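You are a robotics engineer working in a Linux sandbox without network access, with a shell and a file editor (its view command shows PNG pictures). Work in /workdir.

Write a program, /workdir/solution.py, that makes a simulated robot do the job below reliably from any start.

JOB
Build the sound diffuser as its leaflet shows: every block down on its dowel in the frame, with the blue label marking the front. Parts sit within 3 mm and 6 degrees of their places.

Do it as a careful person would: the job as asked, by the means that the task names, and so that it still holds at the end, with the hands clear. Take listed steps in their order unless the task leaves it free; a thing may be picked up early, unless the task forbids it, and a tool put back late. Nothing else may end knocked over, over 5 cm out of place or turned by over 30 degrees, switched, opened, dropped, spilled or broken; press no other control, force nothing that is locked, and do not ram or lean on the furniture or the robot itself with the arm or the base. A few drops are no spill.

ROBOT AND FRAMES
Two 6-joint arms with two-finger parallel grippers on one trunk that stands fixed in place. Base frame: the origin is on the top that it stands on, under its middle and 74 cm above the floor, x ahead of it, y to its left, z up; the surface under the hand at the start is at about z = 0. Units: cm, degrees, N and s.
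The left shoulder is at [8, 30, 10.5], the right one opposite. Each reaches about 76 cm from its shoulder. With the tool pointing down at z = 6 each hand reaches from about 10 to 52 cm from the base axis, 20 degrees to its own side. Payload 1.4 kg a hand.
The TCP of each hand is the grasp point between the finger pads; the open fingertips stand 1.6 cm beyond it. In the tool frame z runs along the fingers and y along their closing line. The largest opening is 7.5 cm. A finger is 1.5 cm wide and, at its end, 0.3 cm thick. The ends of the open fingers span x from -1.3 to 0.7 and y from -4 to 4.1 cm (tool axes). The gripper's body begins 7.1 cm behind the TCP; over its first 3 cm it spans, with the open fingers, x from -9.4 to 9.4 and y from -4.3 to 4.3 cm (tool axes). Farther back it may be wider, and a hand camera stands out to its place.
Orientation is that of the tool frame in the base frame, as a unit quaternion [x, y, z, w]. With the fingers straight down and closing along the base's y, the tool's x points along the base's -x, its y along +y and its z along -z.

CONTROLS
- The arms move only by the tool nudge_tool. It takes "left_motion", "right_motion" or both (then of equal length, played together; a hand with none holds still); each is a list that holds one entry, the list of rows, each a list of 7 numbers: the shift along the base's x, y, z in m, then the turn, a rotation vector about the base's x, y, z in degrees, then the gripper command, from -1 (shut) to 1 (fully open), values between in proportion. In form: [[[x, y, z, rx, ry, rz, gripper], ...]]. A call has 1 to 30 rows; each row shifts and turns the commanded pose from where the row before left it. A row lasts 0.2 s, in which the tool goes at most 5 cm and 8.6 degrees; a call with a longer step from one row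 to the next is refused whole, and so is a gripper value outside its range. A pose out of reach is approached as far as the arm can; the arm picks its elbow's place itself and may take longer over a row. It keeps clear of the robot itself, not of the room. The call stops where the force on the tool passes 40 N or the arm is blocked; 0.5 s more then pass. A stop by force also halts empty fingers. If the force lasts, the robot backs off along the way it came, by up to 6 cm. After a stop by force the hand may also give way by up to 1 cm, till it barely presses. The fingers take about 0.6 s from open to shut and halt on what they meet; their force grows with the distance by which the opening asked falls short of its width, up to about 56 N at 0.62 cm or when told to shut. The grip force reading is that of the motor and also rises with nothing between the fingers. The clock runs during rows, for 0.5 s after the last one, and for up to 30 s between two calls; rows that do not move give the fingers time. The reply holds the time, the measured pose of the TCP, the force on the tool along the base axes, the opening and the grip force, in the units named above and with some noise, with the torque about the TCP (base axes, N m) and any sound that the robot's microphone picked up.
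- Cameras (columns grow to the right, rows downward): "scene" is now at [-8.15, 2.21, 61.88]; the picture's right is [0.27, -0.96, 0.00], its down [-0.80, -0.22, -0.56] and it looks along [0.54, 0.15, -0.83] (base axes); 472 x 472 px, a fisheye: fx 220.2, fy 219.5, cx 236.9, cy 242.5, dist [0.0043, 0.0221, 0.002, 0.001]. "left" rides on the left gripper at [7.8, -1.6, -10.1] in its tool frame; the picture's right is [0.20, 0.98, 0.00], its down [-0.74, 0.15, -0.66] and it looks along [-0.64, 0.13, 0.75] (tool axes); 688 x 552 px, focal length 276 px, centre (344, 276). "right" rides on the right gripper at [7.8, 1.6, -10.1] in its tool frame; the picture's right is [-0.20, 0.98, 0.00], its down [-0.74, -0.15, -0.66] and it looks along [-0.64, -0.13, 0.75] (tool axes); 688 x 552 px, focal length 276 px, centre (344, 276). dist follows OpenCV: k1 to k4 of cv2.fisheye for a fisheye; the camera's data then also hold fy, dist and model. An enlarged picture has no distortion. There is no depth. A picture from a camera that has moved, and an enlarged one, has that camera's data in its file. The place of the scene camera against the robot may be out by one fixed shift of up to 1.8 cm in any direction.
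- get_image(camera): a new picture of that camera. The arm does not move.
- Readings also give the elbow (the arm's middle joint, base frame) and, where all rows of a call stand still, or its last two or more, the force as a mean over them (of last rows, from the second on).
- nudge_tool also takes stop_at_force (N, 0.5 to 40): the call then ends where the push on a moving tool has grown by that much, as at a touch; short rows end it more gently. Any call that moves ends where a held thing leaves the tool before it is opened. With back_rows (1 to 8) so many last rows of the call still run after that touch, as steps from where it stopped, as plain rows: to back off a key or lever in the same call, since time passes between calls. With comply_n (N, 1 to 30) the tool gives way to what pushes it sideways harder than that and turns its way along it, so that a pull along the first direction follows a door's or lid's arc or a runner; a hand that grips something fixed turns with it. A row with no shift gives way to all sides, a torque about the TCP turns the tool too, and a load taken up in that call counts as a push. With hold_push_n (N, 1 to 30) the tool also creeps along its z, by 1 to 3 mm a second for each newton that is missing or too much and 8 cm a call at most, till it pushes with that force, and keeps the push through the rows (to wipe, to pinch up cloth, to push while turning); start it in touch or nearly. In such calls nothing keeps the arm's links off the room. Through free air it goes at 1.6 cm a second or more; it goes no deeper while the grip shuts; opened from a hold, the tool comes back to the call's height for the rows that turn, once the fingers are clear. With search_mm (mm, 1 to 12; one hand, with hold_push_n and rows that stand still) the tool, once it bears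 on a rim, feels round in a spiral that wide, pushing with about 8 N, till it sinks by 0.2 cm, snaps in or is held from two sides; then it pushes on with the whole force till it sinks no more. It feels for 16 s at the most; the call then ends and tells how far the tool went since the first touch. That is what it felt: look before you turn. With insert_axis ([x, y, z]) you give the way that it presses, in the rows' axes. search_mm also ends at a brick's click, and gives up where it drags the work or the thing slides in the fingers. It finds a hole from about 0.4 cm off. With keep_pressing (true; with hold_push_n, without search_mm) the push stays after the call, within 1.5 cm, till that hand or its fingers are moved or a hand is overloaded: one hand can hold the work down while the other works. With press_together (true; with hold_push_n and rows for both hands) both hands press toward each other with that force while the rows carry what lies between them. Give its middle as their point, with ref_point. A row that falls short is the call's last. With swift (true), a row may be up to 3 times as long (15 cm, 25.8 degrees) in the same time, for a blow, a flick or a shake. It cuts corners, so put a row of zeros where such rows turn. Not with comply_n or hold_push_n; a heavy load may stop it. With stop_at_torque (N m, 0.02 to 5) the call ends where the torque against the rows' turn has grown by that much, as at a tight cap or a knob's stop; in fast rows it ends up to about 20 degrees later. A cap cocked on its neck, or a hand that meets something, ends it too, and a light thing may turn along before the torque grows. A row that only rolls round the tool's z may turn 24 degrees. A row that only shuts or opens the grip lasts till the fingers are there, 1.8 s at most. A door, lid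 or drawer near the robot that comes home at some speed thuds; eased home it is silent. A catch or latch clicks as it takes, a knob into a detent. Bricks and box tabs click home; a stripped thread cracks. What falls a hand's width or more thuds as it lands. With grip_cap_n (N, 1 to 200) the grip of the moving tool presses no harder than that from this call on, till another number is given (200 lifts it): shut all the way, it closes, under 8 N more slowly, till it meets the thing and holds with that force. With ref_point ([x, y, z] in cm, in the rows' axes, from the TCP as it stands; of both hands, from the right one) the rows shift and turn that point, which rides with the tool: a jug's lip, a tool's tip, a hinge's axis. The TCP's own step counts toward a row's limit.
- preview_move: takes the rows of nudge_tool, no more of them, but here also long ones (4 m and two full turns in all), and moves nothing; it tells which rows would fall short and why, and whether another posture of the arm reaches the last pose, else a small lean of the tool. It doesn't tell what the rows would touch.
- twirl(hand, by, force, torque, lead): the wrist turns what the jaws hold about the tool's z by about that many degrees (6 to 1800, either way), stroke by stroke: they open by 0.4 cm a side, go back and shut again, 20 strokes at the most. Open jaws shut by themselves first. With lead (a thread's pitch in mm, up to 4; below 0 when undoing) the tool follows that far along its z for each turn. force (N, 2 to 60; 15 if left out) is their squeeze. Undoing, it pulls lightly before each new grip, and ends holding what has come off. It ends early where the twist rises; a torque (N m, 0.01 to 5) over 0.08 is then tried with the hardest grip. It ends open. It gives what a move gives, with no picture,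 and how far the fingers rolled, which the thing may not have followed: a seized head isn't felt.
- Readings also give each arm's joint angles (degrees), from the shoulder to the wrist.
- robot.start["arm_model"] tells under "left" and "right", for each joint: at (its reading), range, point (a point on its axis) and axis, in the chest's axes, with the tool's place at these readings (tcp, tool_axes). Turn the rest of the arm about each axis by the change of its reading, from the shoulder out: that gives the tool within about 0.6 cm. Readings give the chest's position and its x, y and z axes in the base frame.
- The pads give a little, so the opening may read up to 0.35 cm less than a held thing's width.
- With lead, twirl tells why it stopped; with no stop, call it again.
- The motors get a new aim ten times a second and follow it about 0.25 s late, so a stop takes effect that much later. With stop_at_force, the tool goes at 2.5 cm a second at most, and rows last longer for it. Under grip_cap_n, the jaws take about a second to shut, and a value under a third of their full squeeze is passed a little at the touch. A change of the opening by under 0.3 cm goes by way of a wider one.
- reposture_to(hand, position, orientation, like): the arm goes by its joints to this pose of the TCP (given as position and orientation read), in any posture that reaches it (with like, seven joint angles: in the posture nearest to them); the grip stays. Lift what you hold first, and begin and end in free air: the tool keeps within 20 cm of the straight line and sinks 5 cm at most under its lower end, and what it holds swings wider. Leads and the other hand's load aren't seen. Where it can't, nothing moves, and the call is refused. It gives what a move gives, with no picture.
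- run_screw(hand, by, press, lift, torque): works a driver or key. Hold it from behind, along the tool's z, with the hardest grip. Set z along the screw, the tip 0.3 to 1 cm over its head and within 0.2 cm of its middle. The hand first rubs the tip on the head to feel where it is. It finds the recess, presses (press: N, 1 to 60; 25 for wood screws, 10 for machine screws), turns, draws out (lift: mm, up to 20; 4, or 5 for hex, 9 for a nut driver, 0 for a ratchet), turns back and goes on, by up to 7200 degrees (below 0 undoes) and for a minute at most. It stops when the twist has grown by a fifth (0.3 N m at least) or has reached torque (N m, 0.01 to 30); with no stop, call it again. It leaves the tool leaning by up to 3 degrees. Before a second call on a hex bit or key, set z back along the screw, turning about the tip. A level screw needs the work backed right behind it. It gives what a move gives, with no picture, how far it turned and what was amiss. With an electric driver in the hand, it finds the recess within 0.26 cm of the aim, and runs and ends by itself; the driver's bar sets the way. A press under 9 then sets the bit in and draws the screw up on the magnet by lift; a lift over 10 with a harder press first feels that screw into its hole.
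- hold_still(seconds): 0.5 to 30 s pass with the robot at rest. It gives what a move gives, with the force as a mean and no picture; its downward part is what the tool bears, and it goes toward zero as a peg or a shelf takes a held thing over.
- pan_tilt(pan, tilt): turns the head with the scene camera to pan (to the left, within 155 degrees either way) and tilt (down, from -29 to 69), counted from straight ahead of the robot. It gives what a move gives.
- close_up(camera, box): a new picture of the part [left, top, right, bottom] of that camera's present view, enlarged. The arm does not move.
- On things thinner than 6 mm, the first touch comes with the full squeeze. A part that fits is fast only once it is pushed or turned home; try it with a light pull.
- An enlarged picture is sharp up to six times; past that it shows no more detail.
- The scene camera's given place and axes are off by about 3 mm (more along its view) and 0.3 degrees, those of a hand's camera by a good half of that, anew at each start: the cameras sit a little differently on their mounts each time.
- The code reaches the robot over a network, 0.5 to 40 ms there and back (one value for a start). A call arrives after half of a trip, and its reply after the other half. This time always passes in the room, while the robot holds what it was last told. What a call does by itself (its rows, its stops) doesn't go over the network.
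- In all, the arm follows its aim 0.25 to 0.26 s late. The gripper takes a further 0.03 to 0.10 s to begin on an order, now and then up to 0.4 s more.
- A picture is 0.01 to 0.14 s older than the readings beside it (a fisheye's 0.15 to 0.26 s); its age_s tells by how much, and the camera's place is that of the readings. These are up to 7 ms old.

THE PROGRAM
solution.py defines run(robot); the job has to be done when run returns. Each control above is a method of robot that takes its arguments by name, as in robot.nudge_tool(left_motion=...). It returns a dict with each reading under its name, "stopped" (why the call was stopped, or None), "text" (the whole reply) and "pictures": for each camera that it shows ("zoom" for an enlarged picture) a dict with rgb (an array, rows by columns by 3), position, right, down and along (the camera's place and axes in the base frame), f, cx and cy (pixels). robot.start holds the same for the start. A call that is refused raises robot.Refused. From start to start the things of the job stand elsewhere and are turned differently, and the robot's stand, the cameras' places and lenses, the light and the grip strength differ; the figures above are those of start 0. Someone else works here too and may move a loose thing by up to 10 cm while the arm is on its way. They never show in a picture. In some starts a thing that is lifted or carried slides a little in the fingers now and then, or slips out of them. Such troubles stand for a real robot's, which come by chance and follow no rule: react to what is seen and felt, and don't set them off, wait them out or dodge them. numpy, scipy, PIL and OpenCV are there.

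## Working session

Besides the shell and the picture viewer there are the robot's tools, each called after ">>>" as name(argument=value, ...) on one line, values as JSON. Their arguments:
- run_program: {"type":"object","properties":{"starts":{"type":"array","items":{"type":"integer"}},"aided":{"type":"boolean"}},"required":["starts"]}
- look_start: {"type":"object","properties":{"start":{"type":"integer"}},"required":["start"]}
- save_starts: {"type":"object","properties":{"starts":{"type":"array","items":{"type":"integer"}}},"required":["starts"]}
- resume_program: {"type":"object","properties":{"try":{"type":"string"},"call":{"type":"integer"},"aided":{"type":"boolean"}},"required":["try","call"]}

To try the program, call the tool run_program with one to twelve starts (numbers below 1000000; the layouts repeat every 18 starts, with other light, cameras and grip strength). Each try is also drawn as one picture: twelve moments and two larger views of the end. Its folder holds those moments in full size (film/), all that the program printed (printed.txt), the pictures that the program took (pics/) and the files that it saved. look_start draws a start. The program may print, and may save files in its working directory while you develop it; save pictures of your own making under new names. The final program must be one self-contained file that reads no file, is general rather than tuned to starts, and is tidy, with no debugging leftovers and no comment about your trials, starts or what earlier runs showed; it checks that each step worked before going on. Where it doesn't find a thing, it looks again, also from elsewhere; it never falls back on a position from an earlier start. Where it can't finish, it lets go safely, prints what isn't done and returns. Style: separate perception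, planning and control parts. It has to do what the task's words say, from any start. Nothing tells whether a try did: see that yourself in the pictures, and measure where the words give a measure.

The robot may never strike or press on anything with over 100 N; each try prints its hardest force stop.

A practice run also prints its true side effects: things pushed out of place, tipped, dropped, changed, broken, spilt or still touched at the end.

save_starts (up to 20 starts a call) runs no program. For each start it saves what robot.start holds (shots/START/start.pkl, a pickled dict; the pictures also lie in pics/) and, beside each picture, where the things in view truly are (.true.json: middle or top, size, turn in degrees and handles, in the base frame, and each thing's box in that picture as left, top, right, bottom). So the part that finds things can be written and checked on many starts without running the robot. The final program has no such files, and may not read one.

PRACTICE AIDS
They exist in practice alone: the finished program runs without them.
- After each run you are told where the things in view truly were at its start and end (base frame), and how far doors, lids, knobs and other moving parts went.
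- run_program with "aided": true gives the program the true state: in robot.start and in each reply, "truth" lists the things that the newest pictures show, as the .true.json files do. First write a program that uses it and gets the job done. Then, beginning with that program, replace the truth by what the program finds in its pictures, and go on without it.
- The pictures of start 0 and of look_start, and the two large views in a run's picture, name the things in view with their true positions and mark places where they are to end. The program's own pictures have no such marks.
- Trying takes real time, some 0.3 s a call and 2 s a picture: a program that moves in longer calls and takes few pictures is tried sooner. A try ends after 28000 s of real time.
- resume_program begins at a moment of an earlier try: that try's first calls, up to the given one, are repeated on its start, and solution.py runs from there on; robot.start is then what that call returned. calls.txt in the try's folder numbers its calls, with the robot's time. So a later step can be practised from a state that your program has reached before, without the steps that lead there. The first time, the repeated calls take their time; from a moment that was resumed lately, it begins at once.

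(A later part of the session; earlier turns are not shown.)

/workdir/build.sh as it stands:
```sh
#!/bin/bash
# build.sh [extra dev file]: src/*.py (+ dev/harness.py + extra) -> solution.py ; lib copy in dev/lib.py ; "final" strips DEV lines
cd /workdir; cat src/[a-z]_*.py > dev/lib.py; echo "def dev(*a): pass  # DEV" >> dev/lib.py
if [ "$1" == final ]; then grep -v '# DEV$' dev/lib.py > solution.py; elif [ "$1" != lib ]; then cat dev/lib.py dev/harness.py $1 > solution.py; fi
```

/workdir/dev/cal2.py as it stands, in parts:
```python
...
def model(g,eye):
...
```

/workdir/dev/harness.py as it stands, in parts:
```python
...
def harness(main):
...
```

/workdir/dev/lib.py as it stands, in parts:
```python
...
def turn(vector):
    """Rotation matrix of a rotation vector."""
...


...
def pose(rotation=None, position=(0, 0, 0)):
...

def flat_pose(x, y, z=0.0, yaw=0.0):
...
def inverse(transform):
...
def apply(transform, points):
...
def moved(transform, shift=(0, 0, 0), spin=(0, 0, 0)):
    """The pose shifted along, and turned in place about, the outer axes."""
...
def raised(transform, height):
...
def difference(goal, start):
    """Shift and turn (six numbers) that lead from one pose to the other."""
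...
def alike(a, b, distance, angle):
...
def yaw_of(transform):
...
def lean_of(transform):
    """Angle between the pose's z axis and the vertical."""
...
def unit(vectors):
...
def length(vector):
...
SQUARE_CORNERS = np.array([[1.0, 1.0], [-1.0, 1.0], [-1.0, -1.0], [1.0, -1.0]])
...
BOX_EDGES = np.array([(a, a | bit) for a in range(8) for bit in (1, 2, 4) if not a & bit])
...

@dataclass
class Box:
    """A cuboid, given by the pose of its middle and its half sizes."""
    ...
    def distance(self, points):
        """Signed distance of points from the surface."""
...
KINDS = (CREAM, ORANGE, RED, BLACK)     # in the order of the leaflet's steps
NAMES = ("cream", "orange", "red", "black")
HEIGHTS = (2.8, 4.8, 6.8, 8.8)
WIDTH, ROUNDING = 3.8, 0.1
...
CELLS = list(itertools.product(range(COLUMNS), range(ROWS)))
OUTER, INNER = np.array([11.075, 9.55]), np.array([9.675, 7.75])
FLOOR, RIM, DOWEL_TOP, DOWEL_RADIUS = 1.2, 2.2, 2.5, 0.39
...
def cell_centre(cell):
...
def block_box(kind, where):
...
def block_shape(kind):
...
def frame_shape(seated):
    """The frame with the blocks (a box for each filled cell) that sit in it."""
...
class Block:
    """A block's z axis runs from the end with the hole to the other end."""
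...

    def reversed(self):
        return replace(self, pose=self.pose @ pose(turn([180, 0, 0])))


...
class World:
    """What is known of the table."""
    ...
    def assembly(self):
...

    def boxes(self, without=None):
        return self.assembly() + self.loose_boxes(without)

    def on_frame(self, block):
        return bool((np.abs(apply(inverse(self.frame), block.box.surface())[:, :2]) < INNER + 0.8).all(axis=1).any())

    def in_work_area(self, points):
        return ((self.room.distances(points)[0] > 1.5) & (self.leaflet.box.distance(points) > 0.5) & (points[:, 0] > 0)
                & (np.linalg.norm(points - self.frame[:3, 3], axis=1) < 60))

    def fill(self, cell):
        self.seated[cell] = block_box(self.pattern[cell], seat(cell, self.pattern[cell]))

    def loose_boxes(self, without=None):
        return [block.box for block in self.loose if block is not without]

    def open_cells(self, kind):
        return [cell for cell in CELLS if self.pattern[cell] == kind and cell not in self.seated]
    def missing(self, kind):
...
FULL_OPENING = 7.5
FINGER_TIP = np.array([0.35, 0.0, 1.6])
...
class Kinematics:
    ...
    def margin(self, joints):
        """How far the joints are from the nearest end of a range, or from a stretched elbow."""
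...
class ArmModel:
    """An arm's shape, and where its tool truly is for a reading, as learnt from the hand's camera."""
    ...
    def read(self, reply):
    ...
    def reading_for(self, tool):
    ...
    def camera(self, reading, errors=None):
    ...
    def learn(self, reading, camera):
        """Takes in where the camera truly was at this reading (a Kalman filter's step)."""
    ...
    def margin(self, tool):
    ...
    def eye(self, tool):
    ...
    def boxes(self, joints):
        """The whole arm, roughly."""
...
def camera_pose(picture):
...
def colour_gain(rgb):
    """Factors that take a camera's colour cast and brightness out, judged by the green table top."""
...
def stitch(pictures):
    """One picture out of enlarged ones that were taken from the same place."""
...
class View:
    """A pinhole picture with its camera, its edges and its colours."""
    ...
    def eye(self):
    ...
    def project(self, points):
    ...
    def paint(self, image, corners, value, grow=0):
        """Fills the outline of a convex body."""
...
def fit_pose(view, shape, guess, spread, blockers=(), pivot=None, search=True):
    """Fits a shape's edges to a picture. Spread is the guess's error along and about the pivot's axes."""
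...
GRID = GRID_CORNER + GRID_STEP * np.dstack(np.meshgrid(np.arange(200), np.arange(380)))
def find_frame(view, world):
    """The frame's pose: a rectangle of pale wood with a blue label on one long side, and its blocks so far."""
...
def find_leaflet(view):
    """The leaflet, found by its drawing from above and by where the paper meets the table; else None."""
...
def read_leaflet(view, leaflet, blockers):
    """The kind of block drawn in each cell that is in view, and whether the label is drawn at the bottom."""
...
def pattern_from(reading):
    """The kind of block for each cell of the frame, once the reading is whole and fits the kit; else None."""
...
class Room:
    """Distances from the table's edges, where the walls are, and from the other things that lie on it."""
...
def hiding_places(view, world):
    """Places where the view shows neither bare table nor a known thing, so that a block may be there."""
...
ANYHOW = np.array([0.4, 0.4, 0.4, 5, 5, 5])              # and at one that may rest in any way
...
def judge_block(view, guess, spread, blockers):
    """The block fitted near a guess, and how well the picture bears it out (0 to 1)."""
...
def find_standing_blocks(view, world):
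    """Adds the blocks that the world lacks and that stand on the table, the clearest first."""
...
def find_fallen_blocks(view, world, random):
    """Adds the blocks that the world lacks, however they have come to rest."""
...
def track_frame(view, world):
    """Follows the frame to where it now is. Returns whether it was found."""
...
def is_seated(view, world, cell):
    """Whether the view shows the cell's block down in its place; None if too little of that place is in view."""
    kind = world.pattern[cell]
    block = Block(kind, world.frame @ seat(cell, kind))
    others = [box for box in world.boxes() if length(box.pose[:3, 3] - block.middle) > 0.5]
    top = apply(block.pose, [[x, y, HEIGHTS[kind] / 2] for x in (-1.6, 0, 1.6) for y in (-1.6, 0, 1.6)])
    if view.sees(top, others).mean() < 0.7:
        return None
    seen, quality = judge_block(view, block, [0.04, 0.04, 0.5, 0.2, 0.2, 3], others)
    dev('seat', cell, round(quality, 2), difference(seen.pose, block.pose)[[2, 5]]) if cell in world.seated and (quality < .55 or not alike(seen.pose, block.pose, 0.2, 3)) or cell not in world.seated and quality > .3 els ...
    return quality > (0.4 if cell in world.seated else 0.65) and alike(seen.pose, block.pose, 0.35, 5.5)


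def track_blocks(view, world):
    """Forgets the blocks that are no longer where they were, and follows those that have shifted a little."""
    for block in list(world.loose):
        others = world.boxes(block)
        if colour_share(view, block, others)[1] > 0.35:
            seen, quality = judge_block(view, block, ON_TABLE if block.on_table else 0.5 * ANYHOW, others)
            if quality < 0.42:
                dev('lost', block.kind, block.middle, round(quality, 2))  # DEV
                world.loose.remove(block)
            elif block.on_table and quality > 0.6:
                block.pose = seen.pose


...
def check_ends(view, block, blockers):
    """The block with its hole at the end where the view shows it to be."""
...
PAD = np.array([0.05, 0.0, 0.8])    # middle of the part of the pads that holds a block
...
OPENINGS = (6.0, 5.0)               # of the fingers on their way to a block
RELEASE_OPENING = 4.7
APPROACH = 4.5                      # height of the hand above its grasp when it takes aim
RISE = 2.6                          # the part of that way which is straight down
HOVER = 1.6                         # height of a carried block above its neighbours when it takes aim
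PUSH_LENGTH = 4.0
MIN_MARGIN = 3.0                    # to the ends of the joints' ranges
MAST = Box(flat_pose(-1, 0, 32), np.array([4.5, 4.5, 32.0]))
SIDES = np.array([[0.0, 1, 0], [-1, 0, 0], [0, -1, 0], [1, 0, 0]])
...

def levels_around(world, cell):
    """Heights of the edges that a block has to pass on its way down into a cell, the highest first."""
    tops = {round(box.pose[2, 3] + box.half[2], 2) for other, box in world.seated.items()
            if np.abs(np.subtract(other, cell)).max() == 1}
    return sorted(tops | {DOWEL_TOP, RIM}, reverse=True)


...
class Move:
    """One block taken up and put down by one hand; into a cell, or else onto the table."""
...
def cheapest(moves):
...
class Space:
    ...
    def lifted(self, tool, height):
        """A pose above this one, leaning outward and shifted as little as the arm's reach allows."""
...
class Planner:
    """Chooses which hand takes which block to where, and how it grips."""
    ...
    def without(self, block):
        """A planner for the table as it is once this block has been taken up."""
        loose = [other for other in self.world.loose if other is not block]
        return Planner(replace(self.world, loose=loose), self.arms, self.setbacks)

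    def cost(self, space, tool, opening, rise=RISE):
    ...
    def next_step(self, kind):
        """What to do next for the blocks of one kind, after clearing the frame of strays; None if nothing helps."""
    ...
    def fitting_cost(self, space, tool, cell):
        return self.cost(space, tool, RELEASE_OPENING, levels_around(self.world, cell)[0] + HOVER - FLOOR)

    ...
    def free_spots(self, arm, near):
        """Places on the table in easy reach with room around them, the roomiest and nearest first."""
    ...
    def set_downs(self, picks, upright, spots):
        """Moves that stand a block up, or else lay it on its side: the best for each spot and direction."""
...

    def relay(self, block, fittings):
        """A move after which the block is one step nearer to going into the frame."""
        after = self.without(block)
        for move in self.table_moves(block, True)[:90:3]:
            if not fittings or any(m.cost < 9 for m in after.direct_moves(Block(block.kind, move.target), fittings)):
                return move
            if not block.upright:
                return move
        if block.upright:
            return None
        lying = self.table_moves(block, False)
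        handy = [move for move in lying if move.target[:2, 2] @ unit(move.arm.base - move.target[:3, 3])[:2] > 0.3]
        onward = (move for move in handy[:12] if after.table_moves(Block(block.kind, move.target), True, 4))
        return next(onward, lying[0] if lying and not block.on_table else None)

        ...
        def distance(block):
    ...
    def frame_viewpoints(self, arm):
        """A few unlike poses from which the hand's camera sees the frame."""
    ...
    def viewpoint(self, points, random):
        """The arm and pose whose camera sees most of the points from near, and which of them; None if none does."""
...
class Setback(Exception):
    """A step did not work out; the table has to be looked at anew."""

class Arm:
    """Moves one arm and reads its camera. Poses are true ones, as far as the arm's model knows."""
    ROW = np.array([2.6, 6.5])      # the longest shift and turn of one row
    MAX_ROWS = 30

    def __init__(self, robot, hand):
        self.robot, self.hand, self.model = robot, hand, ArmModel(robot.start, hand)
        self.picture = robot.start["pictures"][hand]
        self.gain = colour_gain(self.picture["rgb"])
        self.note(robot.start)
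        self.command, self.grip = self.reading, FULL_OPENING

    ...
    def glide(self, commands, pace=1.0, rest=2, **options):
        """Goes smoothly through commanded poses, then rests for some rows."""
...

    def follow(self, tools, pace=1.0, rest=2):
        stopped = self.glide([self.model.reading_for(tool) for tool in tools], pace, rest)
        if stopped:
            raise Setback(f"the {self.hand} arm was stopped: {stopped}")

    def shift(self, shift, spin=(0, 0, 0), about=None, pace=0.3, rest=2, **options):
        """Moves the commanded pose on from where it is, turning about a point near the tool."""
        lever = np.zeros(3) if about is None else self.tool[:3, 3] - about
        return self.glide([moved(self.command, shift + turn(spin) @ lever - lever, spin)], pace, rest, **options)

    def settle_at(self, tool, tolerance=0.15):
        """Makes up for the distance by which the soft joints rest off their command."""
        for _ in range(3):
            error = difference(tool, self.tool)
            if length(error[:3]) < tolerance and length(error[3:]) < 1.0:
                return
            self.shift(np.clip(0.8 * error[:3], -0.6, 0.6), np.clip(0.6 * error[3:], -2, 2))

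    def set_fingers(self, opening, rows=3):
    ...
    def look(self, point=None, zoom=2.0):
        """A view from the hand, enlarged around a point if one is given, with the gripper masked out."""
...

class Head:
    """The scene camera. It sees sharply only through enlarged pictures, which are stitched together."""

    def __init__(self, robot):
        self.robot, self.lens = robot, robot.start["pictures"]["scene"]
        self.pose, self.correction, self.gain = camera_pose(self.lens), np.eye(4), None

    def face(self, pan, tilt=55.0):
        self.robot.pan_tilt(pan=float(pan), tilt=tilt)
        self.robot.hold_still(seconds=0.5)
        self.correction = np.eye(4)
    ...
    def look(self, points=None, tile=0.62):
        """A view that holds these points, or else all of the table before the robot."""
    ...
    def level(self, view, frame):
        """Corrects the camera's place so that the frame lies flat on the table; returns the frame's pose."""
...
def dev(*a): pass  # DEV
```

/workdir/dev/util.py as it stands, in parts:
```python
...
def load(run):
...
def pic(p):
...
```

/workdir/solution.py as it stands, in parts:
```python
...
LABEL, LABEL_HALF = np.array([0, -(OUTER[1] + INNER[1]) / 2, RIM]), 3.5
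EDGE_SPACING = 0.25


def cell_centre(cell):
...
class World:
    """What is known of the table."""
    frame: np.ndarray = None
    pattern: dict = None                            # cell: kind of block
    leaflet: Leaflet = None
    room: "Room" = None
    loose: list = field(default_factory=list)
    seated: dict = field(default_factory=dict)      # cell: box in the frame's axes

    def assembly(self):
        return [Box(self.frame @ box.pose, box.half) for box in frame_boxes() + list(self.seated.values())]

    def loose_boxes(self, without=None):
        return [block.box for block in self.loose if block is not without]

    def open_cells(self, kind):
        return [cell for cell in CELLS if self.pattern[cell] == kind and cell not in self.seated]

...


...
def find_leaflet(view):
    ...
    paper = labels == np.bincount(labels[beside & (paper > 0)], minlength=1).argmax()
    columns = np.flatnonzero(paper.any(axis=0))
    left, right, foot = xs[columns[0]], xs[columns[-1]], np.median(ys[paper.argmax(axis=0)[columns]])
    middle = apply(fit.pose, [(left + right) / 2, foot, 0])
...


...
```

```bash
cd /workdir && python3 - <<'E'
import re
p='src/e_plan.py';s=open(p).read()
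old=s[s.index('def levels_around'):s.index('@dataclass\nclass Move')]
new='''def edges_around(world, cell):
    """The heights of the edges that a block passes on its way down into a cell, the highest first.

    With each comes the offset from the cell's middle at which the block best keeps clear of the edges there.
    """
    towards = {DOWEL_TOP: []}
    for other, box in world.seated.items():
        step = np.subtract(other, cell)
        if np.abs(step).max() == 1:
            towards.setdefault(round(box.pose[2, 3] + box.half[2], 2), []).append(step / np.abs(step).sum() ** 2)
    edges, low, high = [], np.full(2, -SIDESTEP), np.full(2, SIDESTEP)
    for height in sorted(towards, reverse=True):
        steps = np.array(towards[height] + [[0, 0]])
        edges.append((height, np.clip(-2 * SIDESTEP * (steps.max(axis=0) + steps.min(axis=0)), low, high)))
        low, high = np.where(steps.min(axis=0) == -1, -SLACK, low), np.where(steps.max(axis=0) == 1, SLACK, high)
    return edges


def hover_rise(world, cell):
    """How far above its seat a block is held while the hand takes aim."""
    return edges_around(world, cell)[0][0] + HOVER - FLOOR


'''
s=s.replace(old,new).replace("levels_around(self.world, cell)[0] + HOVER - FLOOR","hover_rise(self.world, cell)")
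s=s.replace("PUSH_LENGTH = 4.0\n","SIDESTEP, SLACK = 0.16, 0.04        # how far it shuns an edge, with and without room on the other side\nPUSH_LENGTH = 4.0\n")
open(p,'w').write(s)

p='src/b_kit.py';s=open(p).read()
s=s.replace('''    def boxes(self, without=None):
        return self.assembly() + self.loose_boxes(without)
''','''    def boxes(self, without=None):
        """The frame and the blocks in it and around it, but for the given one."""
        return [box for box in self.assembly() + self.loose_boxes() if not without or not without.is_at(box.pose)]

    def loose_boxes(self):
        return [block.box for block in self.loose]

    def remove(self, block):
        self.loose = [other for other in self.loose if not block.is_at(other.pose)]
        self.seated = {cell: box for cell, box in self.seated.items() if not block.is_at(self.frame @ box.pose)}
''').replace('''    def loose_boxes(self, without=None):
        return [block.box for block in self.loose if block is not without]

''','').replace('''    def reversed(self):''','''    def is_at(self, where):
        return length(where[:3, 3] - self.middle) < 0.8

    def reversed(self):''')
open(p,'w').write(s)

p='src/e_plan.py';s=open(p).read()
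s=s.replace('''        loose = [other for other in self.world.loose if other is not block]
        return Planner(replace(self.world, loose=loose), self.arms, self.setbacks)
''','''        world = replace(self.world)
        world.remove(block)
        return Planner(world, self.arms, self.setbacks)
''')
open(p,'w').write(s)

p='src/d_see.py';s=open(p).read()
s=s.replace("others = [box for box in world.boxes() if length(box.pose[:3, 3] - block.middle) > 0.5]","others = world.boxes(block)")
s=s.replace("elif block.on_table and quality > 0.6:","elif block.on_table and quality > 0.6 and not alike(seen.pose, block.pose, 0.25, 5):")
open(p,'w').write(s)
E
cat > src/g_hand.py <<'E'


class Hand(Arm):
    """What one arm does with blocks, guided by its camera."""
    AIM_ERROR = np.array([0.5, 0.5, 0.3, 0.7, 0.7, 3])      # of a block as the head has placed it
    GRIP_ERROR = np.array([0.1, 0.08, 0.1, 0.3, 0.3, 0.4])  # of a held block, in the tool's axes
    SLIDE = np.array([0.6, 0.1, 0.6, 0.7, 8, 0.7])          # how a held block may slide
    CONTACT_FORCE = 6.0
    PROBES = 0.14 * np.array([[0, 0], [0, 0], *SQUARE_CORNERS, *(2 * SIDES[:, :2]), *(2 * SQUARE_CORNERS)])

    def __init__(self, robot, model, planner):
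        super().__init__(robot, model)
        self.planner, self.world = planner, planner.world
        self.load = None        # the block between the fingers, in the tool's axes
        self.frame = None       # the frame as this hand's camera last saw it

    @property
    def held(self):
        return replace(self.load, pose=self.tool @ self.load.pose)

    def check_grip(self):
        if self.load and abs(self.opening - WIDTH) > 0.5:
            self.load = None
            raise Setback("the block is not between the fingers")

    def travel(self, goal, rest=2):
        space, opening = self.planner.space(self.model), max(self.opening, self.grip)
        path = space.path(self.tool, goal, opening, self.load and self.load.box)
        if path is None:
            raise Setback(f"the {self.hand} arm has no free way")
        try:
            self.follow(path + [goal], rest=rest)
        finally:
            self.check_grip()

    def park(self):
        if np.abs(self.joints - self.model.parked).max() > 5:
            self.travel(self.model.tool(self.model.parked), rest=1)
            self.command = self.reading

    def calibrate(self):
        """Learns the arm's errors from views of the frame. Returns how many of them showed it."""
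        self.grip, count = OPENINGS[0], 0
        for tool in self.planner.frame_viewpoints(self.model):
            self.travel(tool)
            view = self.look()
            spread = np.array([1, 1, 0.6, 2.5, 2.5, 2.5]) * (0.6 if count else 1)
            fit = fit_pose(view, frame_shape(self.world.seated), self.world.frame, spread, self.world.loose_boxes(),
                           pivot=pose(position=view.eye))
            dev('cal', self.hand, round(fit.support, 2), difference(self.world.frame @ inverse(fit.pose) @ view.pose, view.pose))  # DEV
            if fit.support > 0.6:
                self.model.learn(self.reading, self.world.frame @ inverse(fit.pose) @ view.pose)
                count += 1
        return count

    # ---- taking, putting down and pushing ----

    def aim_at(self, block, tool, opening):
        """Goes above a pose by a block, and returns the block as the hand's camera sees it."""
        self.grip = opening
        self.travel(self.planner.space(self.model).lifted(tool, tool[2, 3] + APPROACH))
        view, others = self.look(block.middle, 1.5), self.world.boxes(block)
        seen, quality = judge_block(view, block, self.AIM_ERROR if block.on_table else 1.3 * ANYHOW, others)
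        dev('aim', round(quality, 2), difference(seen.pose, block.pose))  # DEV
        if quality < 0.5:
            self.world.remove(block)
            raise Setback("the block is not where it was")
        seen = check_ends(view, seen, others)
        if not alike(seen.pose, block.pose, 1.5, 12):
            self.world.remove(block)
            self.world.loose.append(seen)
            raise Setback("the block lies otherwise than it seemed")
        return seen

    def reach_down(self, tool):
        self.follow([raised(tool, RISE)], pace=0.5, rest=0)
        self.follow([tool], pace=0.2, stop_at_force=18)
        self.settle_at(tool)

    def take(self, move):
        block = self.aim_at(move.block, move.block.pose @ move.grasp, move.opening)
        self.reach_down(block.pose @ move.grasp)
        seen, quality = judge_block(self.look(block.middle), block, 0.4 * self.AIM_ERROR, self.world.boxes(move.block))
        dev('at', round(quality, 2), difference(seen.pose, block.pose), difference(seen.pose @ move.grasp, self.tool))  # DEV
        if quality > 0.55:
            block = seen
            self.settle_at(block.pose @ move.grasp)
        self.set_fingers(0.0)
        self.world.remove(move.block)
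        self.load = replace(block, pose=as_gripped(inverse(self.tool) @ block.pose))
        dev('closed', self.opening)  # DEV
        self.check_grip()
        self.shift([0, 0, RISE + 0.4], pace=0.3, rest=0)
        self.check_grip()

    def sink(self, depth, step=0.25):
        """Goes down by this much, unless the hand meets something and then rests on it. Returns whether it did."""
        count = max(1, round(depth / step))
        free, lag = self.force[2], self.reading[2, 3] - self.command[2, 3]
        for _ in range(count):
            stopped = self.shift([0, 0, -depth / count], pace=0.1, rest=1)
            self.check_grip()
            dev('    sink', self.force, difference(self.command, self.reading)[:3])  # DEV
            if stopped or self.force[2] > max(free, 0) + self.CONTACT_FORCE:
                self.shift([0, 0, max(0, self.reading[2, 3] - self.command[2, 3] - lag)], rest=1)
                return True
        return False

    def release(self, opening, rise=RISE):
        self.set_fingers(opening)
        self.load = None
        self.shift([0, 0, rise + 0.4], pace=0.3, rest=0)

    def put_down(self, target):
        """Sets the held block on the table."""
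        self.travel(raised(target @ inverse(self.load.pose), RISE))
        self.watch_load(self.look(self.held.middle), self.world.boxes(), search=True)
        self.follow([raised(target @ inverse(self.load.pose), 1.0)], pace=0.2)
        if not self.sink(2.5):
            raise Setback("the block did not meet the table")
        self.world.loose.append(replace(self.load, pose=target))
        self.release(OPENINGS[0])

    def push(self, push):
        seen = self.aim_at(push.block, push.start, 0.0)
        start, end = (moved(tool, seen.middle - push.block.middle) for tool in (push.start, push.end))
        self.reach_down(start)
        self.world.remove(push.block)
        self.world.loose.append(replace(seen, pose=moved(push.block.pose, PUSH_LENGTH * unit((end - start)[:3, 3]))))
        self.follow([end], pace=0.15, rest=0, stop_at_force=18)
        back = moved(end, 0.25 * (start - end)[:3, 3])
        self.follow([back, raised(back, RISE)], pace=0.3, rest=0)

    # ---- into the frame ----

    def watch_load(self, view, others, search):
        """Refines where the block is between the fingers; with search, also after it has slid there."""
        shape, pivot = block_shape(self.load.kind), self.tool @ flat_pose(*PAD)
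        fit = fit_pose(view, shape, self.held.pose, self.GRIP_ERROR, others, pivot, search=False)
        slid = fit_pose(view, shape, self.held.pose, self.SLIDE, others, pivot, search or fit.support < 0.6)
        dev('  held', round(fit.support, 2), difference(inverse(self.tool) @ fit.pose, self.load.pose), round(slid.support, 2), difference(inverse(self.tool) @ slid.pose, self.load.pose))  # DEV
        if slid.support > fit.support + 0.08 and not alike(slid.pose, fit.pose, 0.2, 2):
            fit = slid
        if fit.support > 0.4:
            self.load = replace(self.load, pose=inverse(self.tool) @ fit.pose)
        return fit.support > 0.4

    def watch_cell(self, cell, first=False):
        """Measures the held block and the frame in one picture."""
        place = apply(self.frame, [*cell_centre(cell), self.foot(cell)[2, 3]])
        view = self.look() if first else self.look((place + self.held.middle) / 2, 1.8)
        as_seen = replace(self.world, frame=self.frame)
        if not self.watch_load(view, as_seen.boxes(), first) and first:
            raise Setback("the held block can't be made out")
        spread = np.array([0.15, 0.15, 0.1, 0.3, 0.3, 0.4]) * (2.5 if first else 1)
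        fit = fit_pose(view, frame_shape(self.world.seated), self.frame, spread,
                       self.world.loose_boxes() + [self.held.box], pose(position=place), first)
        dev('  frame', round(fit.support, 2), fit.count, difference(fit.pose, self.frame))  # DEV
        if fit.support > 0.4:
            self.frame = fit.pose
        elif first:
            raise Setback("the frame is not where it was")
        dev('  FOOT', difference(self.foot(cell), np.eye(4)), self.force)  # DEV

    def foot(self, cell):
        """Pose of the held block's underside over the middle of a cell, in the frame's axes."""
        foot = inverse(self.frame @ flat_pose(*cell_centre(cell))) @ self.held.pose
        return foot @ flat_pose(0, 0, -HEIGHTS[self.load.kind] / 2, -90 * round(yaw_of(foot) / 90))

    def steer(self, cell, offset, height, straighten):
        """Brings the block's underside to a place over the cell, always from above, since the joints have friction."""
        foot = self.frame @ flat_pose(*cell_centre(cell)) @ self.foot(cell)
        error = difference(self.frame @ flat_pose(*(cell_centre(cell) + offset), height), foot)
        spin = error[3:] if length(error[3:]) > straighten else np.zeros(3)
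        lever = self.tool[:3, 3] - foot[:3, 3]
        goal = moved(self.command, error[:3] + turn(spin) @ lever - lever, spin)
        self.glide([goal] if error[2] < -0.25 else [raised(goal, 0.7), goal], pace=0.15)
        self.check_grip()
        self.watch_cell(cell)

    def pass_edge(self, cell, height, offset, corrections):
        """Takes the block's underside down past the edges at one height, feeling around if it lands on them."""
        for probe in self.PROBES:
            for left in range(corrections)[::-1]:
                above = self.foot(cell)[2, 3] - height
                self.steer(cell, offset + probe, height + (max(0.3, 0.55 * above) if left else 0.3), 0.9)
                foot = self.foot(cell)
                if foot[2, 3] < height + 0.6 and length(foot[:2, 3] - offset - probe) < 0.08:
                    break
            if not self.sink(self.foot(cell)[2, 3] - height + 0.45):
                return
            dev(' STUCK at', height, offset + probe)  # DEV
            self.watch_cell(cell)
            corrections = 2
        raise Setback("the block does not go down into its cell")

    def insert(self, cell, target):
        """Sets the held block on the dowel of a cell."""
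        rise, self.frame = hover_rise(self.world, cell), self.world.frame
        self.travel(raised(target @ inverse(self.load.pose), rise))
        self.watch_cell(cell, first=True)
        for number, (height, offset) in enumerate(edges_around(self.world, cell)):
            self.pass_edge(cell, height, offset, 1 if number else 5)
        seated = self.sink(self.foot(cell)[2, 3] - FLOOR + 0.9)
        self.watch_cell(cell)
        if not seated or abs(self.foot(cell)[2, 3] - FLOOR) > 0.6:
            raise Setback("the block is not down on its dowel")
        self.release(RELEASE_OPENING)
        self.world.fill(cell)
E
cat > src/h_job.py <<'E'


# ======================================================================================
# The job
# ======================================================================================

class Stuck(Exception):
    """The job can't be finished."""


class Scout:
    """Keeps the world up to date, with the head's camera and, where that falls short, with those of the hands."""

    def __init__(self, head, hands, planner):
        self.head, self.hands, self.planner, self.world = head, hands, planner, planner.world
        self.random = np.random.default_rng(0)

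    def overview(self, points=None, tile=0.62):
        """A view from the head, with the arms masked out."""
        view = self.head.look(points, tile)
        for hand in self.hands.values():
            for box in hand.model.boxes(hand.joints) + ([hand.held.box] if hand.load else []):
                view.paint(view.usable, box.corners(), 0)
        return view

    def surroundings(self, radius=45.0):
        angles = np.radians(np.arange(0, 360, 20))
        ring = self.world.frame[:3, 3] + radius * np.c_[0.6 * np.cos(angles), np.sin(angles), 0 * angles]
        return np.vstack([ring, ring + [0, 0, max(HEIGHTS)]])

    def close_views(self, points, count):
        """Views from the hands, one after the other, that between them show as many of the points as they can."""
        for _ in range(count):
            found = self.planner.viewpoint(points, self.random) if len(points) else None
            if not found:
                return
            arm, tool, seen = found
            hand, points = self.hands[arm], points[~seen]
            for other in self.hands.values():
                if other is not hand:
                    other.park()
            hand.grip = 0.0 if hand.load else OPENINGS[0]
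            hand.travel(tool)
            yield hand.look()

    def face_frame(self):
        """Turns the head to the frame, and returns its view."""
        pans = [0, 35, -35, 70, -70, 0]
        while pans:
            pan = pans.pop(0)
            self.head.face(pan)
            view = self.overview()
            frame = find_frame(view, self.world)
            if frame is not None:
                towards = frame[:3, 3] - view.eye
                bearing = np.degrees(np.arctan2(towards[1], towards[0]))
                if abs(bearing - pan) < 8 or not pans:
                    self.world.frame = self.head.level(view, frame)
                    return view
                pans[0] = bearing
        raise Stuck("the frame is not to be found")

    def study_leaflet(self):
        world, reading = self.world, {}
        corners = apply(world.leaflet.panel, np.c_[1.3 * world.leaflet.scale * OUTER * SQUARE_CORNERS, np.zeros(4)])
        for view in itertools.chain([self.overview(corners)], *(self.close_views(corners, 2) for _ in range(3))):
            reading.update(read_leaflet(view, world.leaflet, world.loose_boxes()))
            world.pattern = pattern_from(reading)
            if world.pattern:
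                return
        raise Stuck("the leaflet can't be read")

    def survey(self):
        """Finds the frame, the leaflet and the blocks that are in plain view."""
        world, view = self.world, self.face_frame()
        world.leaflet = find_leaflet(view) or find_leaflet(self.overview(self.surroundings(60) + [0, 0, 8], 0.5))
        if not world.leaflet:
            raise Stuck("the leaflet is not to be found")
        world.room = Room(view, [])
        find_standing_blocks(view, world)
        world.room = Room(view, world.boxes() + [world.leaflet.box])
        dev('blocks', len(world.loose), world.frame[:2, 3], yaw_of(world.frame), np.sort([b.q for b in world.loose])[:3])  # DEV
        self.study_leaflet()

    def lacking(self):
        return sum(self.world.missing(kind) for kind in KINDS)

    def look_at_frame(self):
        """Follows the frame, and notes which blocks sit in it."""
        world = self.world
        for attempt in range(3):
            view = self.overview(Box(world.frame @ flat_pose(0, 0, 5), np.r_[OUTER + 1, 5]).corners())
            before = world.frame
            if not track_frame(view, world):
                track_frame(self.overview(self.surroundings()), world)
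            elif alike(before, world.frame, 1.5, 8) or attempt:
                break
        else:
            raise Stuck("the frame is not to be found")
        for cell in CELLS:
            if cell in world.seated and is_seated(view, world, cell) is False:
                del world.seated[cell]
            elif cell not in world.seated and world.missing(world.pattern[cell]) > 0 and is_seated(view, world, cell):
                world.fill(cell)
        return view

    def review(self):
        """Checks all that is known against new pictures, and searches for what is no longer where it was."""
        world = self.world
        frame_view = self.look_at_frame()
        if world.loose:
            track_blocks(self.overview(np.vstack([box.corners() for box in world.loose_boxes()]), 1.0), world)
        return frame_view

    def search(self, frame_view, fallen):
        """Looks for the blocks that are lacking: from the head, then from the hands."""
        world, overview = self.world, self.overview(self.surroundings())
        find_standing_blocks(overview, world)
        for view in (frame_view, overview) if fallen else ():
            find_fallen_blocks(view, world, self.random)
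        if self.lacking():
            for view in self.close_views(hiding_places(overview, world), 6):
                find_standing_blocks(view, world)
                if fallen:
                    find_fallen_blocks(view, world, self.random)
                dev('hand search', self.lacking())  # DEV
                if not self.lacking():
                    break


class Job:
    MAX_STEPS = 90

    def __init__(self, robot):
        self.world = World()
        self.planner = Planner(self.world, [ArmModel(robot.start, hand) for hand in ("left", "right")])
        self.hands = {arm: Hand(robot, arm, self.planner) for arm in self.planner.arms}
        self.scout = Scout(Head(robot), self.hands, self.planner)

    def park(self):
        for hand in self.hands.values():
            hand.park()

    def prepare(self):
        for hand in self.hands.values():
            hand.follow([hand.model.tool(joints) for joints in np.linspace(hand.joints, hand.model.parked, 30)], rest=0)
        self.scout.survey()
        for hand in self.hands.values():
            hand.calibrate()
            hand.park()

    def carry_out(self, step):
        hand, tool = self.hands[step.arm], step.start if isinstance(step, Push) else step.block.pose @ step.grasp
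        dev('STEP', type(step).__name__, hand.hand, NAMES[step.block.kind], step.block.middle, round(lean_of(step.block.pose)), getattr(step, 'cell', 0), 'cost', round(step.cost, 1), 'tilt', round(180 - lean_of(tool)), 'z', tool[2, 3].round(1))  # DEV
        try:
            if isinstance(step, Push):
                return hand.push(step)
            if not hand.load:
                hand.take(step)
            tool = step.target @ step.grasp
            if step.cell:
                hand.insert(step.cell, step.target)
            else:
                hand.put_down(step.target)
        except Setback as setback:
            print(f"Looking again: {setback}.")
            dev('SETBACK', setback)  # DEV
            self.planner.setbacks.append((step.arm, tool))
            hand.withdraw()

    def build(self):
        known_lacking = 0
        for number in range(self.MAX_STEPS):
            self.park()
            frame_view = self.scout.review()
            kind = next((kind for kind in KINDS if self.world.open_cells(kind)), None)
            if kind is None:
                return
            busy = [hand for hand in self.hands.values() if hand.load]
            if not busy and (self.scout.lacking() > known_lacking or self.world.missing(kind) == len(self.world.open_cells(kind))):
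                self.scout.search(frame_view, number > 0)
                known_lacking = self.scout.lacking()
                self.park()
            step = self.planner.put_away(busy[0].model, busy[0].load) if busy else self.planner.next_step(kind)
            if step is None:
                raise Stuck(f"no {NAMES[kind]} block can be got at")
            self.carry_out(step)
        raise Stuck("too many steps went wrong")

    def run(self):
        self.prepare()
        self.build()
        print("done")
E
python3 - <<'E'
p='/workdir/src/f_ctl.py';s=open(p).read()
s=s.replace('''    def __init__(self, robot, hand):
        self.robot, self.hand, self.model = robot, hand, ArmModel(robot.start, hand)
        self.picture = robot.start["pictures"][hand]''','''    def __init__(self, robot, model):
        self.robot, self.model, self.hand = robot, model, model.hand
        self.picture = robot.start["pictures"][self.hand]''')
s=s.replace('''    def follow(self, tools, pace=1.0, rest=2):
        stopped = self.glide([self.model.reading_for(tool) for tool in tools], pace, rest)''','''    def follow(self, tools, pace=1.0, rest=2, **options):
        stopped = self.glide([self.model.reading_for(tool) for tool in tools], pace, rest, **options)''')
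old=s[s.index('    def shift(self'):s.index('    def settle_at')]
s=s.replace(old,'''    def shift(self, shift, spin=(0, 0, 0), pace=0.3, rest=2):
        """Moves the commanded pose on from where it is."""
        return self.glide([moved(self.command, shift, spin)], pace, rest)

''')
# Head before Arm so that Hand follows Arm
head=s[s.index('\n\nclass Head:'):];s=s.replace(head,'');s=s.replace('\n\nclass Arm:',head+'\n\nclass Arm:')
open(p,'w').write(s)

p='/workdir/src/e_plan.py';s=open(p).read()
s=s.replace('''def edges_around(''','''def as_gripped(where):
    """A block's pose in the tool's axes after the shutting fingers have squared and centred it."""
    across = where[:3, np.abs(where[1, :3]).argmax()]
    return moved(where, [0, -where[1, 3], 0], np.degrees(np.cross(across * np.sign(across[1]), [0, 1, 0])))


def edges_around(''',1)
s=s.replace('''    def relay(self, block, fittings):''','''    def put_away(self, arm, load):
        """The move that frees a hand of the block that it holds, standing it up if that can be done."""
        grasp = inverse(load.pose)
        picks = [Move(arm, replace(load, pose=arm.tool(arm.parked) @ load.pose), grasp, OPENINGS[0], 0.0)]
        spots = self.free_spots(arm, self.world.frame[:3, 3])
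        return cheapest(self.set_downs(picks, True, spots) or self.set_downs(picks, False, spots))

    def relay(self, block, fittings):''')
open(p,'w').write(s)

p='/workdir/src/g_hand.py';s=open(p).read()
s=s.replace('''    def calibrate(self):''','''    def withdraw(self):
        """Rises from where a step went wrong, till the hand and its block are above the things close by."""
        if not self.load:
            self.set_fingers(min(max(self.opening + 1, RELEASE_OPENING), FULL_OPENING))
        lowest = min(apply(self.tool, FINGER_TIP)[2], *(self.held.box.corners()[:, 2] if self.load else [np.inf]))
        tops = [box.corners()[:, 2].max() for box in self.world.boxes() if box.distance(self.tool[:3, 3]) < 9]
        rise = max(tops + [0]) + 1.5 - lowest
        while rise > 0 and self.model.margin(raised(self.tool, rise)) < 1:
            rise -= 0.5
        if rise > 0:
            self.shift([0, 0, rise])

    def calibrate(self):''')
open(p,'w').write(s)
E
cat > dev/main.py <<'E'
def main(robot):
    Job(robot).run()
run=harness(main)
E
cat > dev/t_see.py <<'E'
import sys,time;sys.path.insert(0,'dev')
from util import load,pic
from lib import *
np.set_printoptions(suppress=True,precision=2,linewidth=200)
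def draw(v,w):
    im=v.rgb[:,:,::-1].copy();im[v.usable==0]//=2;im[v.usable==0]+=np.uint8([80,0,0])
    for b in w.boxes()+[w.leaflet.box]:
        for e in v.project(b.corners()[BOX_EDGES]):cv2.line(im,tuple(e[0].round().astype(int)),tuple(e[1].round().astype(int)),(0,255,0))
    for m,col in((w.room.to_clutter==0,(255,0,255)),(w.room.to_edge==.5,(0,0,255))):
        for u in v.project(np.c_[GRID[m],np.zeros(m.sum())]):cv2.circle(im,tuple(u.astype(int)),1,col)
    return im
def world_of(run,verbose=False):
    log=load(run);S=log[0][2];t0=time.time()
    k=max(i for i,e in enumerate(log[:25]) if e[0]=='pan_tilt')
    p=stitch([pic(r['pictures']['zoom']) for n,_,r in log[k:k+20] if n=='close_up'][:6]);v=View(p,camera_pose(p),colour_gain(p['rgb']))
    arms=[ArmModel(S,h) for h in('left','right')];AB=sum([a.boxes(a.parked) for a in arms],[])
    w=World();F=find_frame(v,w);w.frame=flat_pose(*F[:2,3],0,yaw_of(F));v.pose=w.frame@inverse(F)@v.pose
    for b in AB:v.paint(v.usable,b.corners(),0)
    w.leaflet=find_leaflet(v);w.room=Room(v,[])
    find_standing_blocks(v,w)
    R=read_leaflet(v,w.leaflet,w.loose_boxes());w.pattern=pattern_from(R)
    w.room=Room(v,w.boxes()+[w.leaflet.box])
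    if not verbose:return w,S
    print(run,'/'.join(''.join('corb?'[R.get((i,j),4)] for i in range(5)) for j in(3,2,1,0)),R.get('label below'),len(w.loose),np.sort([b.q for b in w.loose])[:3],round(time.time()-t0))
    return cv2.resize(draw(v,w),(720,520),interpolation=cv2.INTER_AREA)
if __name__=='__main__':
    ims=[world_of(r,True) for r in sys.argv[1:]];ims+=[0*ims[0]]*(len(ims)%2)
    cv2.imwrite('v/a.png',np.vstack([np.hstack(ims[i:i+2]) for i in range(0,len(ims),2)]))
E
cat > dev/t_plan.py <<'E'
from t_see import *
def simulate(w,S):
    arms=[ArmModel(S,h) for h in('left','right')];P=Planner(w,arms);t0=time.time();o=[str([len(P.frame_viewpoints(a)) for a in arms])]
    for kind in KINDS:
        while w.open_cells(kind) and len(o)<50:
            m=P.next_step(kind)
            if m is None: o.append(f'STUCK{[b.pose[:2,3] for b in w.loose if b.kind==kind]}');break
            a=m.arm
            if isinstance(m,Push):
                m.block.pose=moved(m.block.pose,PUSH_LENGTH*unit((m.end-m.start)[:3,3]));o.append(f'PUSH{m.block.middle}{m.cost:.0f}');continue
            G=m.block.pose@m.grasp;T0=P.space(a).lifted(G,G[2,3]+APPROACH);T1=m.target@m.grasp;rise=hover_rise(w,m.cell) if m.cell else RISE
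            p1=P.space(a).path(a.tool(a.parked),T0,m.opening);w.remove(m.block)
            p2=P.space(a).path(raised(G,RISE),raised(T1,rise),3.8,block_box(m.block.kind,inverse(m.grasp)))
            p4=P.space(a).path(raised(T1,rise),a.tool(a.parked),3.8,block_box(m.block.kind,inverse(m.grasp)))
            if m.cell:w.fill(m.cell)
            else:w.loose.append(Block(m.block.kind,m.target))
            p3=P.space(a).path(raised(T1,RISE),a.tool(a.parked),4.7)
            o.append(f"{a.hand[0]}{'corb'[m.block.kind]}{''.join(map(str,m.cell)) if m.cell else '>>'}/{np.degrees(np.arcsin(-T1[2,0])):.0f}/{m.cost:.0f}"+''.join(f'!{i}' for i,p in enumerate((p1,p2,p3,p4)) if p is None))
    print(' '.join(o),f'{time.time()-t0:.0f}s')
if __name__=='__main__':
    for run in sys.argv[1:]:simulate(*world_of(run))
E
./build.sh dev/main.py && python3 dev/t_see.py runs/006_start6 runs/008_start18 runs/010_start35 runs/012_start20
```

```text
runs/006_start6 rcbob/obcrc/borcr/crobo True 20 [0.67 0.7  0.74] 5
runs/008_start18 rcbob/obcrc/borcr/crobo True 20 [0.66 0.71 0.71] 7
runs/010_start35 rcbob/obcrc/borcr/crobo True 20 [0.67 0.73 0.75] 7
runs/012_start20 rcbob/obcrc/borcr/crobo True 19 [0.66 0.66 0.7 ] 7
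```

View /workdir/v/a.png

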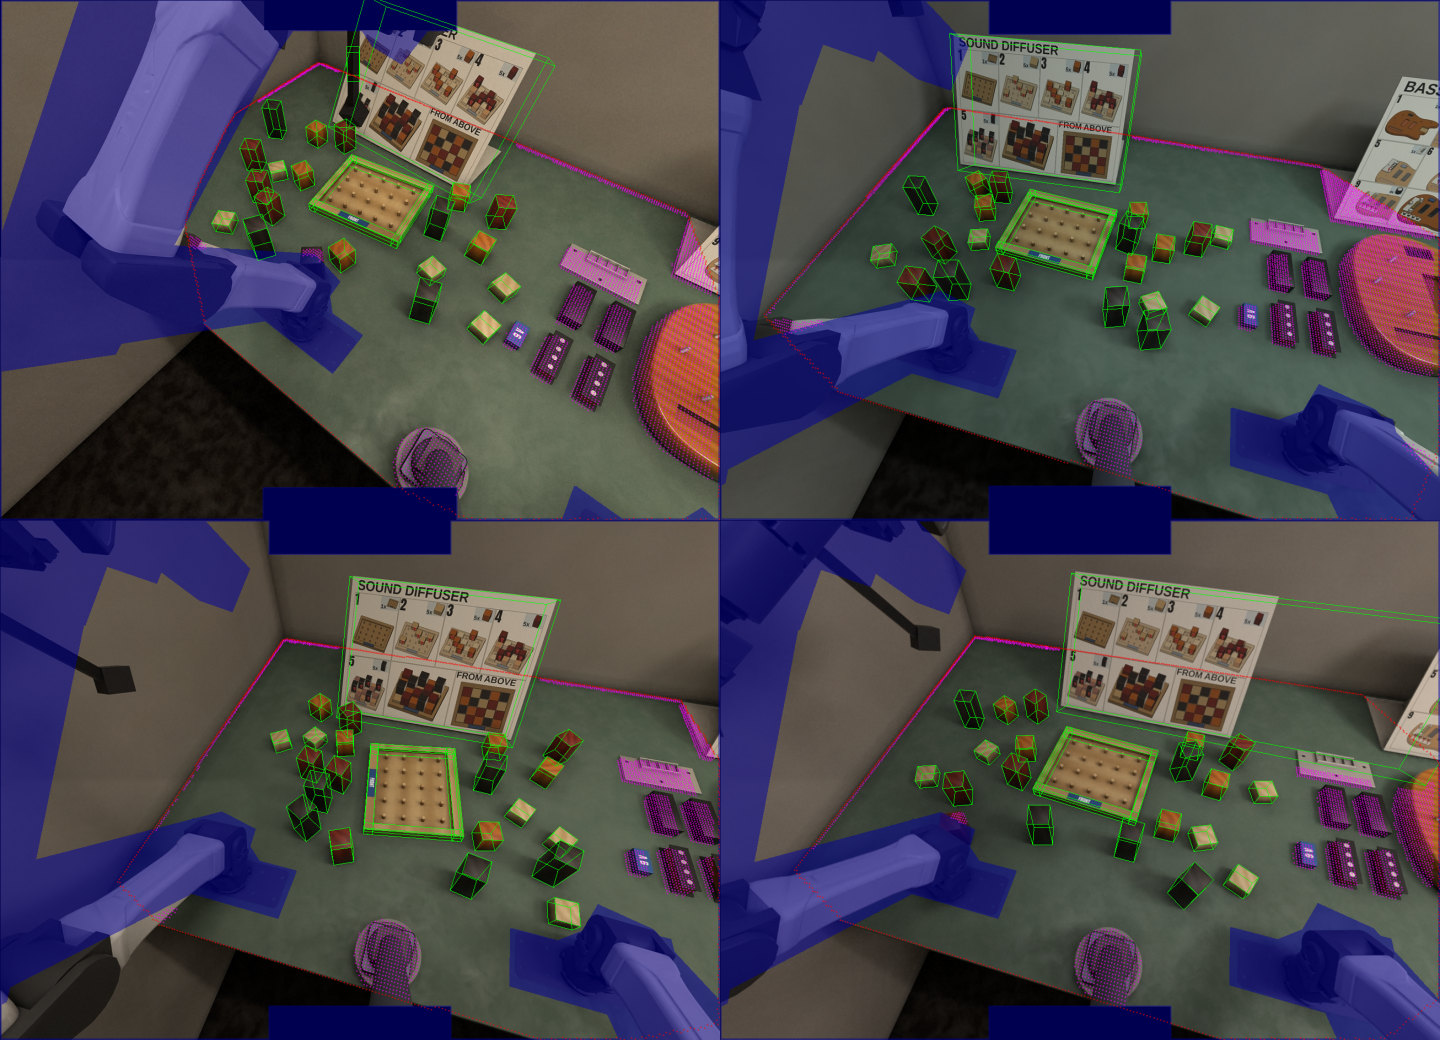

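```bash
cd /workdir && export OMP_NUM_THREADS=1 && (python3 dev/t_plan.py runs/006_start6 runs/008_start18 & python3 dev/t_plan.py runs/010_start35 runs/012_start20; wait)
```

```text
[4, 3] lc31/10/2 lc22/10/2 lc13/10/3 lc42/15/3 lc00/10/7 lo20/10/1 lo40/10/2 lo02/15/2 lo33/15/2 lo11/25/5 lr41/15/1 lr03/15/2 lr32/15/2 lr10/20/4 lr21/25/5 lb30/15/2 lb01/15/2 lb23/20/2 lb43/40/4 STUCK[array([77.81, 73.29])] 17s
[4, 4] lc31/10/2 lc22/10/2 lc13/15/3 lc00/-0/6 rc42/30/8 lo20/15/2 lo40/10/2 lo02/20/2 lo33/20/3 lo11/15/3 lr41/15/2 lr03/15/2 lr32/15/2 lr10/10/3 rr>>/16/1 lr21/20/4 lb01/15/2 lb30/20/2 lb23/20/2 lb43/20/3 lb12/20/3 19s
[4, 4] lc31/10/2 lc22/10/3 rc42/20/3 rc13/10/4 rb>>/8/2 PUSH[ 13.88 -23.24   1.39]8 rc>>/-8/3 lc00/15/8 lo40/15/2 ro33/10/2 lo20/15/2 ro02/20/2 ro11/20/3 lr41/15/2 lr32/15/2 rr03/25/3 lr10/15/4 lr21/15/4 lb30/20/2 rb43/20/2 rb23/20/2 lb01/25/3 lb12/25/5 26s
[4, 4] lc31/10/2 lc13/15/2 rc42/20/3 lc22/15/4 rc>>/0/2 lc00/10/6 lo20/10/2 lo02/10/2 ro40/20/2 lo33/25/3 ro11/30/8 lr03/15/2 lr41/15/2 lr32/15/3 rr10/30/6 STUCK[] lb01/15/2 lb30/20/2 lb23/20/2 lb12/20/3 rb43/30/3 22s
```

```bash
cd /workdir && cat > dev/ed.py <<'E'
def sub(name,*pairs):
    import glob
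    p=glob.glob(f'/workdir/src/{name}_*.py')[0] if len(name)==1 else name;s=open(p).read()
    for a,b in zip(pairs[::2],pairs[1::2]):
        if isinstance(a,tuple):
            i=s.index(a[0]);j=s.index(a[1],i+1) if a[1] else len(s);s=s[:i]+b+s[j:]
        else:
            assert s.count(a)==1,(s.count(a),a);s=s.replace(a,b)
    open(p,'w').write(s)
E
PYTHONPATH=dev python3 - <<'E'
from ed import sub
sub('b','''    frame: np.ndarray = None
    pattern''','''    bases: np.ndarray                               # of the arms
    frame: np.ndarray = None
    pattern''',
'''& (np.linalg.norm(points - self.frame[:3, 3], axis=1) < 60))''','''& (np.linalg.norm(points[:, None] - self.bases, axis=2).min(axis=1) < REACH))''',
'EDGE_SPACING = 0.25\n','EDGE_SPACING = 0.25\nREACH = 68.0        # no block is looked for farther than this from the base of an arm\n')
sub('d','''    columns = np.flatnonzero(paper.any(axis=0))
''','''    columns = np.flatnonzero(paper[ys > -5].mean(axis=0) > 0.3)
    runs = np.split(columns, np.flatnonzero(np.diff(columns) > 30) + 1)
    columns = min(runs, key=lambda run: np.abs(xs[run]).min())
''')
sub('h','''        self.world = World()
        self.planner = Planner(self.world, [ArmModel(robot.start, hand) for hand in ("left", "right")])
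        self.hands = {arm: Hand(robot, arm, self.planner) for arm in self.planner.arms}
''','''        arms = [ArmModel(robot.start, hand) for hand in ("left", "right")]
        self.world = World(np.array([arm.base for arm in arms]))
        self.planner = Planner(self.world, arms)
        self.hands = {arm: Hand(robot, arm, self.planner) for arm in arms}
''','''        self.study_leaflet()

    def lacking''','''        return view

    def lacking''','''        self.scout.survey()
        for hand in self.hands.values():
            hand.calibrate()
            hand.park()
''','''        view = self.scout.survey()
        for hand in self.hands.values():
            hand.calibrate()
            hand.park()
        self.scout.study_leaflet()
        self.scout.search_closely(view, False)
        self.world.room = Room(view, self.world.boxes() + [self.world.leaflet.box])
''',('''        if self.lacking():
            for view in self.close_views''','\n\nclass Job'),'''        self.search_closely(overview, fallen)

    def search_closely(self, overview, fallen):
        for view in self.close_views(hiding_places(overview, self.world), 6) if self.lacking() else ():
            find_standing_blocks(view, self.world)
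            if fallen:
                find_fallen_blocks(view, self.world, self.random)
            dev('hand search', self.lacking())  # DEV
            if not self.lacking():
                break
''')
sub('/workdir/dev/t_see.py','w=World()','w=World(np.array([a.base for a in arms]))','len(w.loose),np.sort','w.leaflet.box.half[0].round(1),len(w.loose),np.sort')
E
./build.sh dev/main.py && python3 dev/t_see.py runs/012_start20 runs/008_start18; python3 -m pyflakes solution.py 2>&1 | head
```

```text
runs/012_start20 rcbob/obcrc/borcr/crobo True 22.0 19 [0.66 0.66 0.7 ] 7
runs/008_start18 rcbob/obcrc/borcr/crobo True 22.2 20 [0.66 0.71 0.71] 7
python3.13: No module named pyflakes
```

>>> run_program(starts=[18], aided=true)

```text
start 18: the program ran to its end; ended at 1378 s after 968 calls; force stops 0; side effects: none; picture: runs/013_start18/film.png
truly, at the start (base frame, cm): diffuser frame middle [38.4, 19.6, 1.3], turned -94.0 degrees; diffuser block middle [46.2, 36.4, 3.4], turned -77.0 degrees; diffuser block middle [21.8, 53.8, 1.4], turned 26.0 degrees; diffuser block middle [38.8, 3.8, 4.4], turned -105.0 degrees; diffuser block middle [46.6, 3.1, 2.4], turned -74.0 degrees; diffuser block middle [18.0, -4.0, 4.4], turned -71.0 degrees; diffuser block middle [38.2, -3.8, 2.4], turned -85.0 degrees; diffuser block middle [20.7, 3.2, 4.4], turned -70.0 degrees; diffuser block middle [24.7, -3.6, 1.4], turned 124.0 degrees; diffuser block middle [23.3, 26.0, 3.4], turned -90.0 degrees; diffuser block middle [31.2, 35.9, 1.4], turned -73.0 degrees; diffuser block middle [18.4, 34.7, 4.4], turned -76.0 degrees; diffuser block middle [46.5, 42.9, 2.4], turned -124.0 degrees; diffuser block middle [16.4, 41.6, 3.4], turned -83.0 degrees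; diffuser block middle [25.9, -13.5, 1.4], turned -117.0 degrees; diffuser block middle [26.3, 42.2, 3.4], turned -106.0 degrees
truly, at the end (base frame, cm): diffuser frame middle [38.4, 19.6, 1.3], turned -94.0 degrees; diffuser block middle [40.1, 15.7, 4.6], turned -97.0 degrees; diffuser block middle [36.2, 15.9, 2.6], turned 177.0 degrees; diffuser block middle [44.2, 19.3, 5.6], turned -94.0 degrees; diffuser block middle [43.9, 15.4, 3.6], turned -95.0 degrees; diffuser block middle [32.4, 16.2, 5.6], turned -4.0 degrees; diffuser block middle [36.7, 23.6, 3.6], turned -4.0 degrees; diffuser block middle [43.7, 11.5, 5.6], turned -3.0 degrees; diffuser block middle [33.2, 27.7, 2.6], turned 177.0 degrees; diffuser block middle [44.7, 27.0, 4.6], turned -4.0 degrees; diffuser block middle [40.3, 19.5, 2.6], turned -4.0 degrees; diffuser block middle [40.6, 23.3, 5.6], turned 176.0 degrees; diffuser block middle [32.1, 12.3, 3.6], turned 177.0 degrees; diffuser block middle [36.0, 12.0, 4.6], turned 177.0 degrees; diffuser block middle [44.4, 23.1, 2.6], turned -93.0 degrees; diffuser block middle [32.9, 23.9, 4.6], turned 177.0 degrees
done
```

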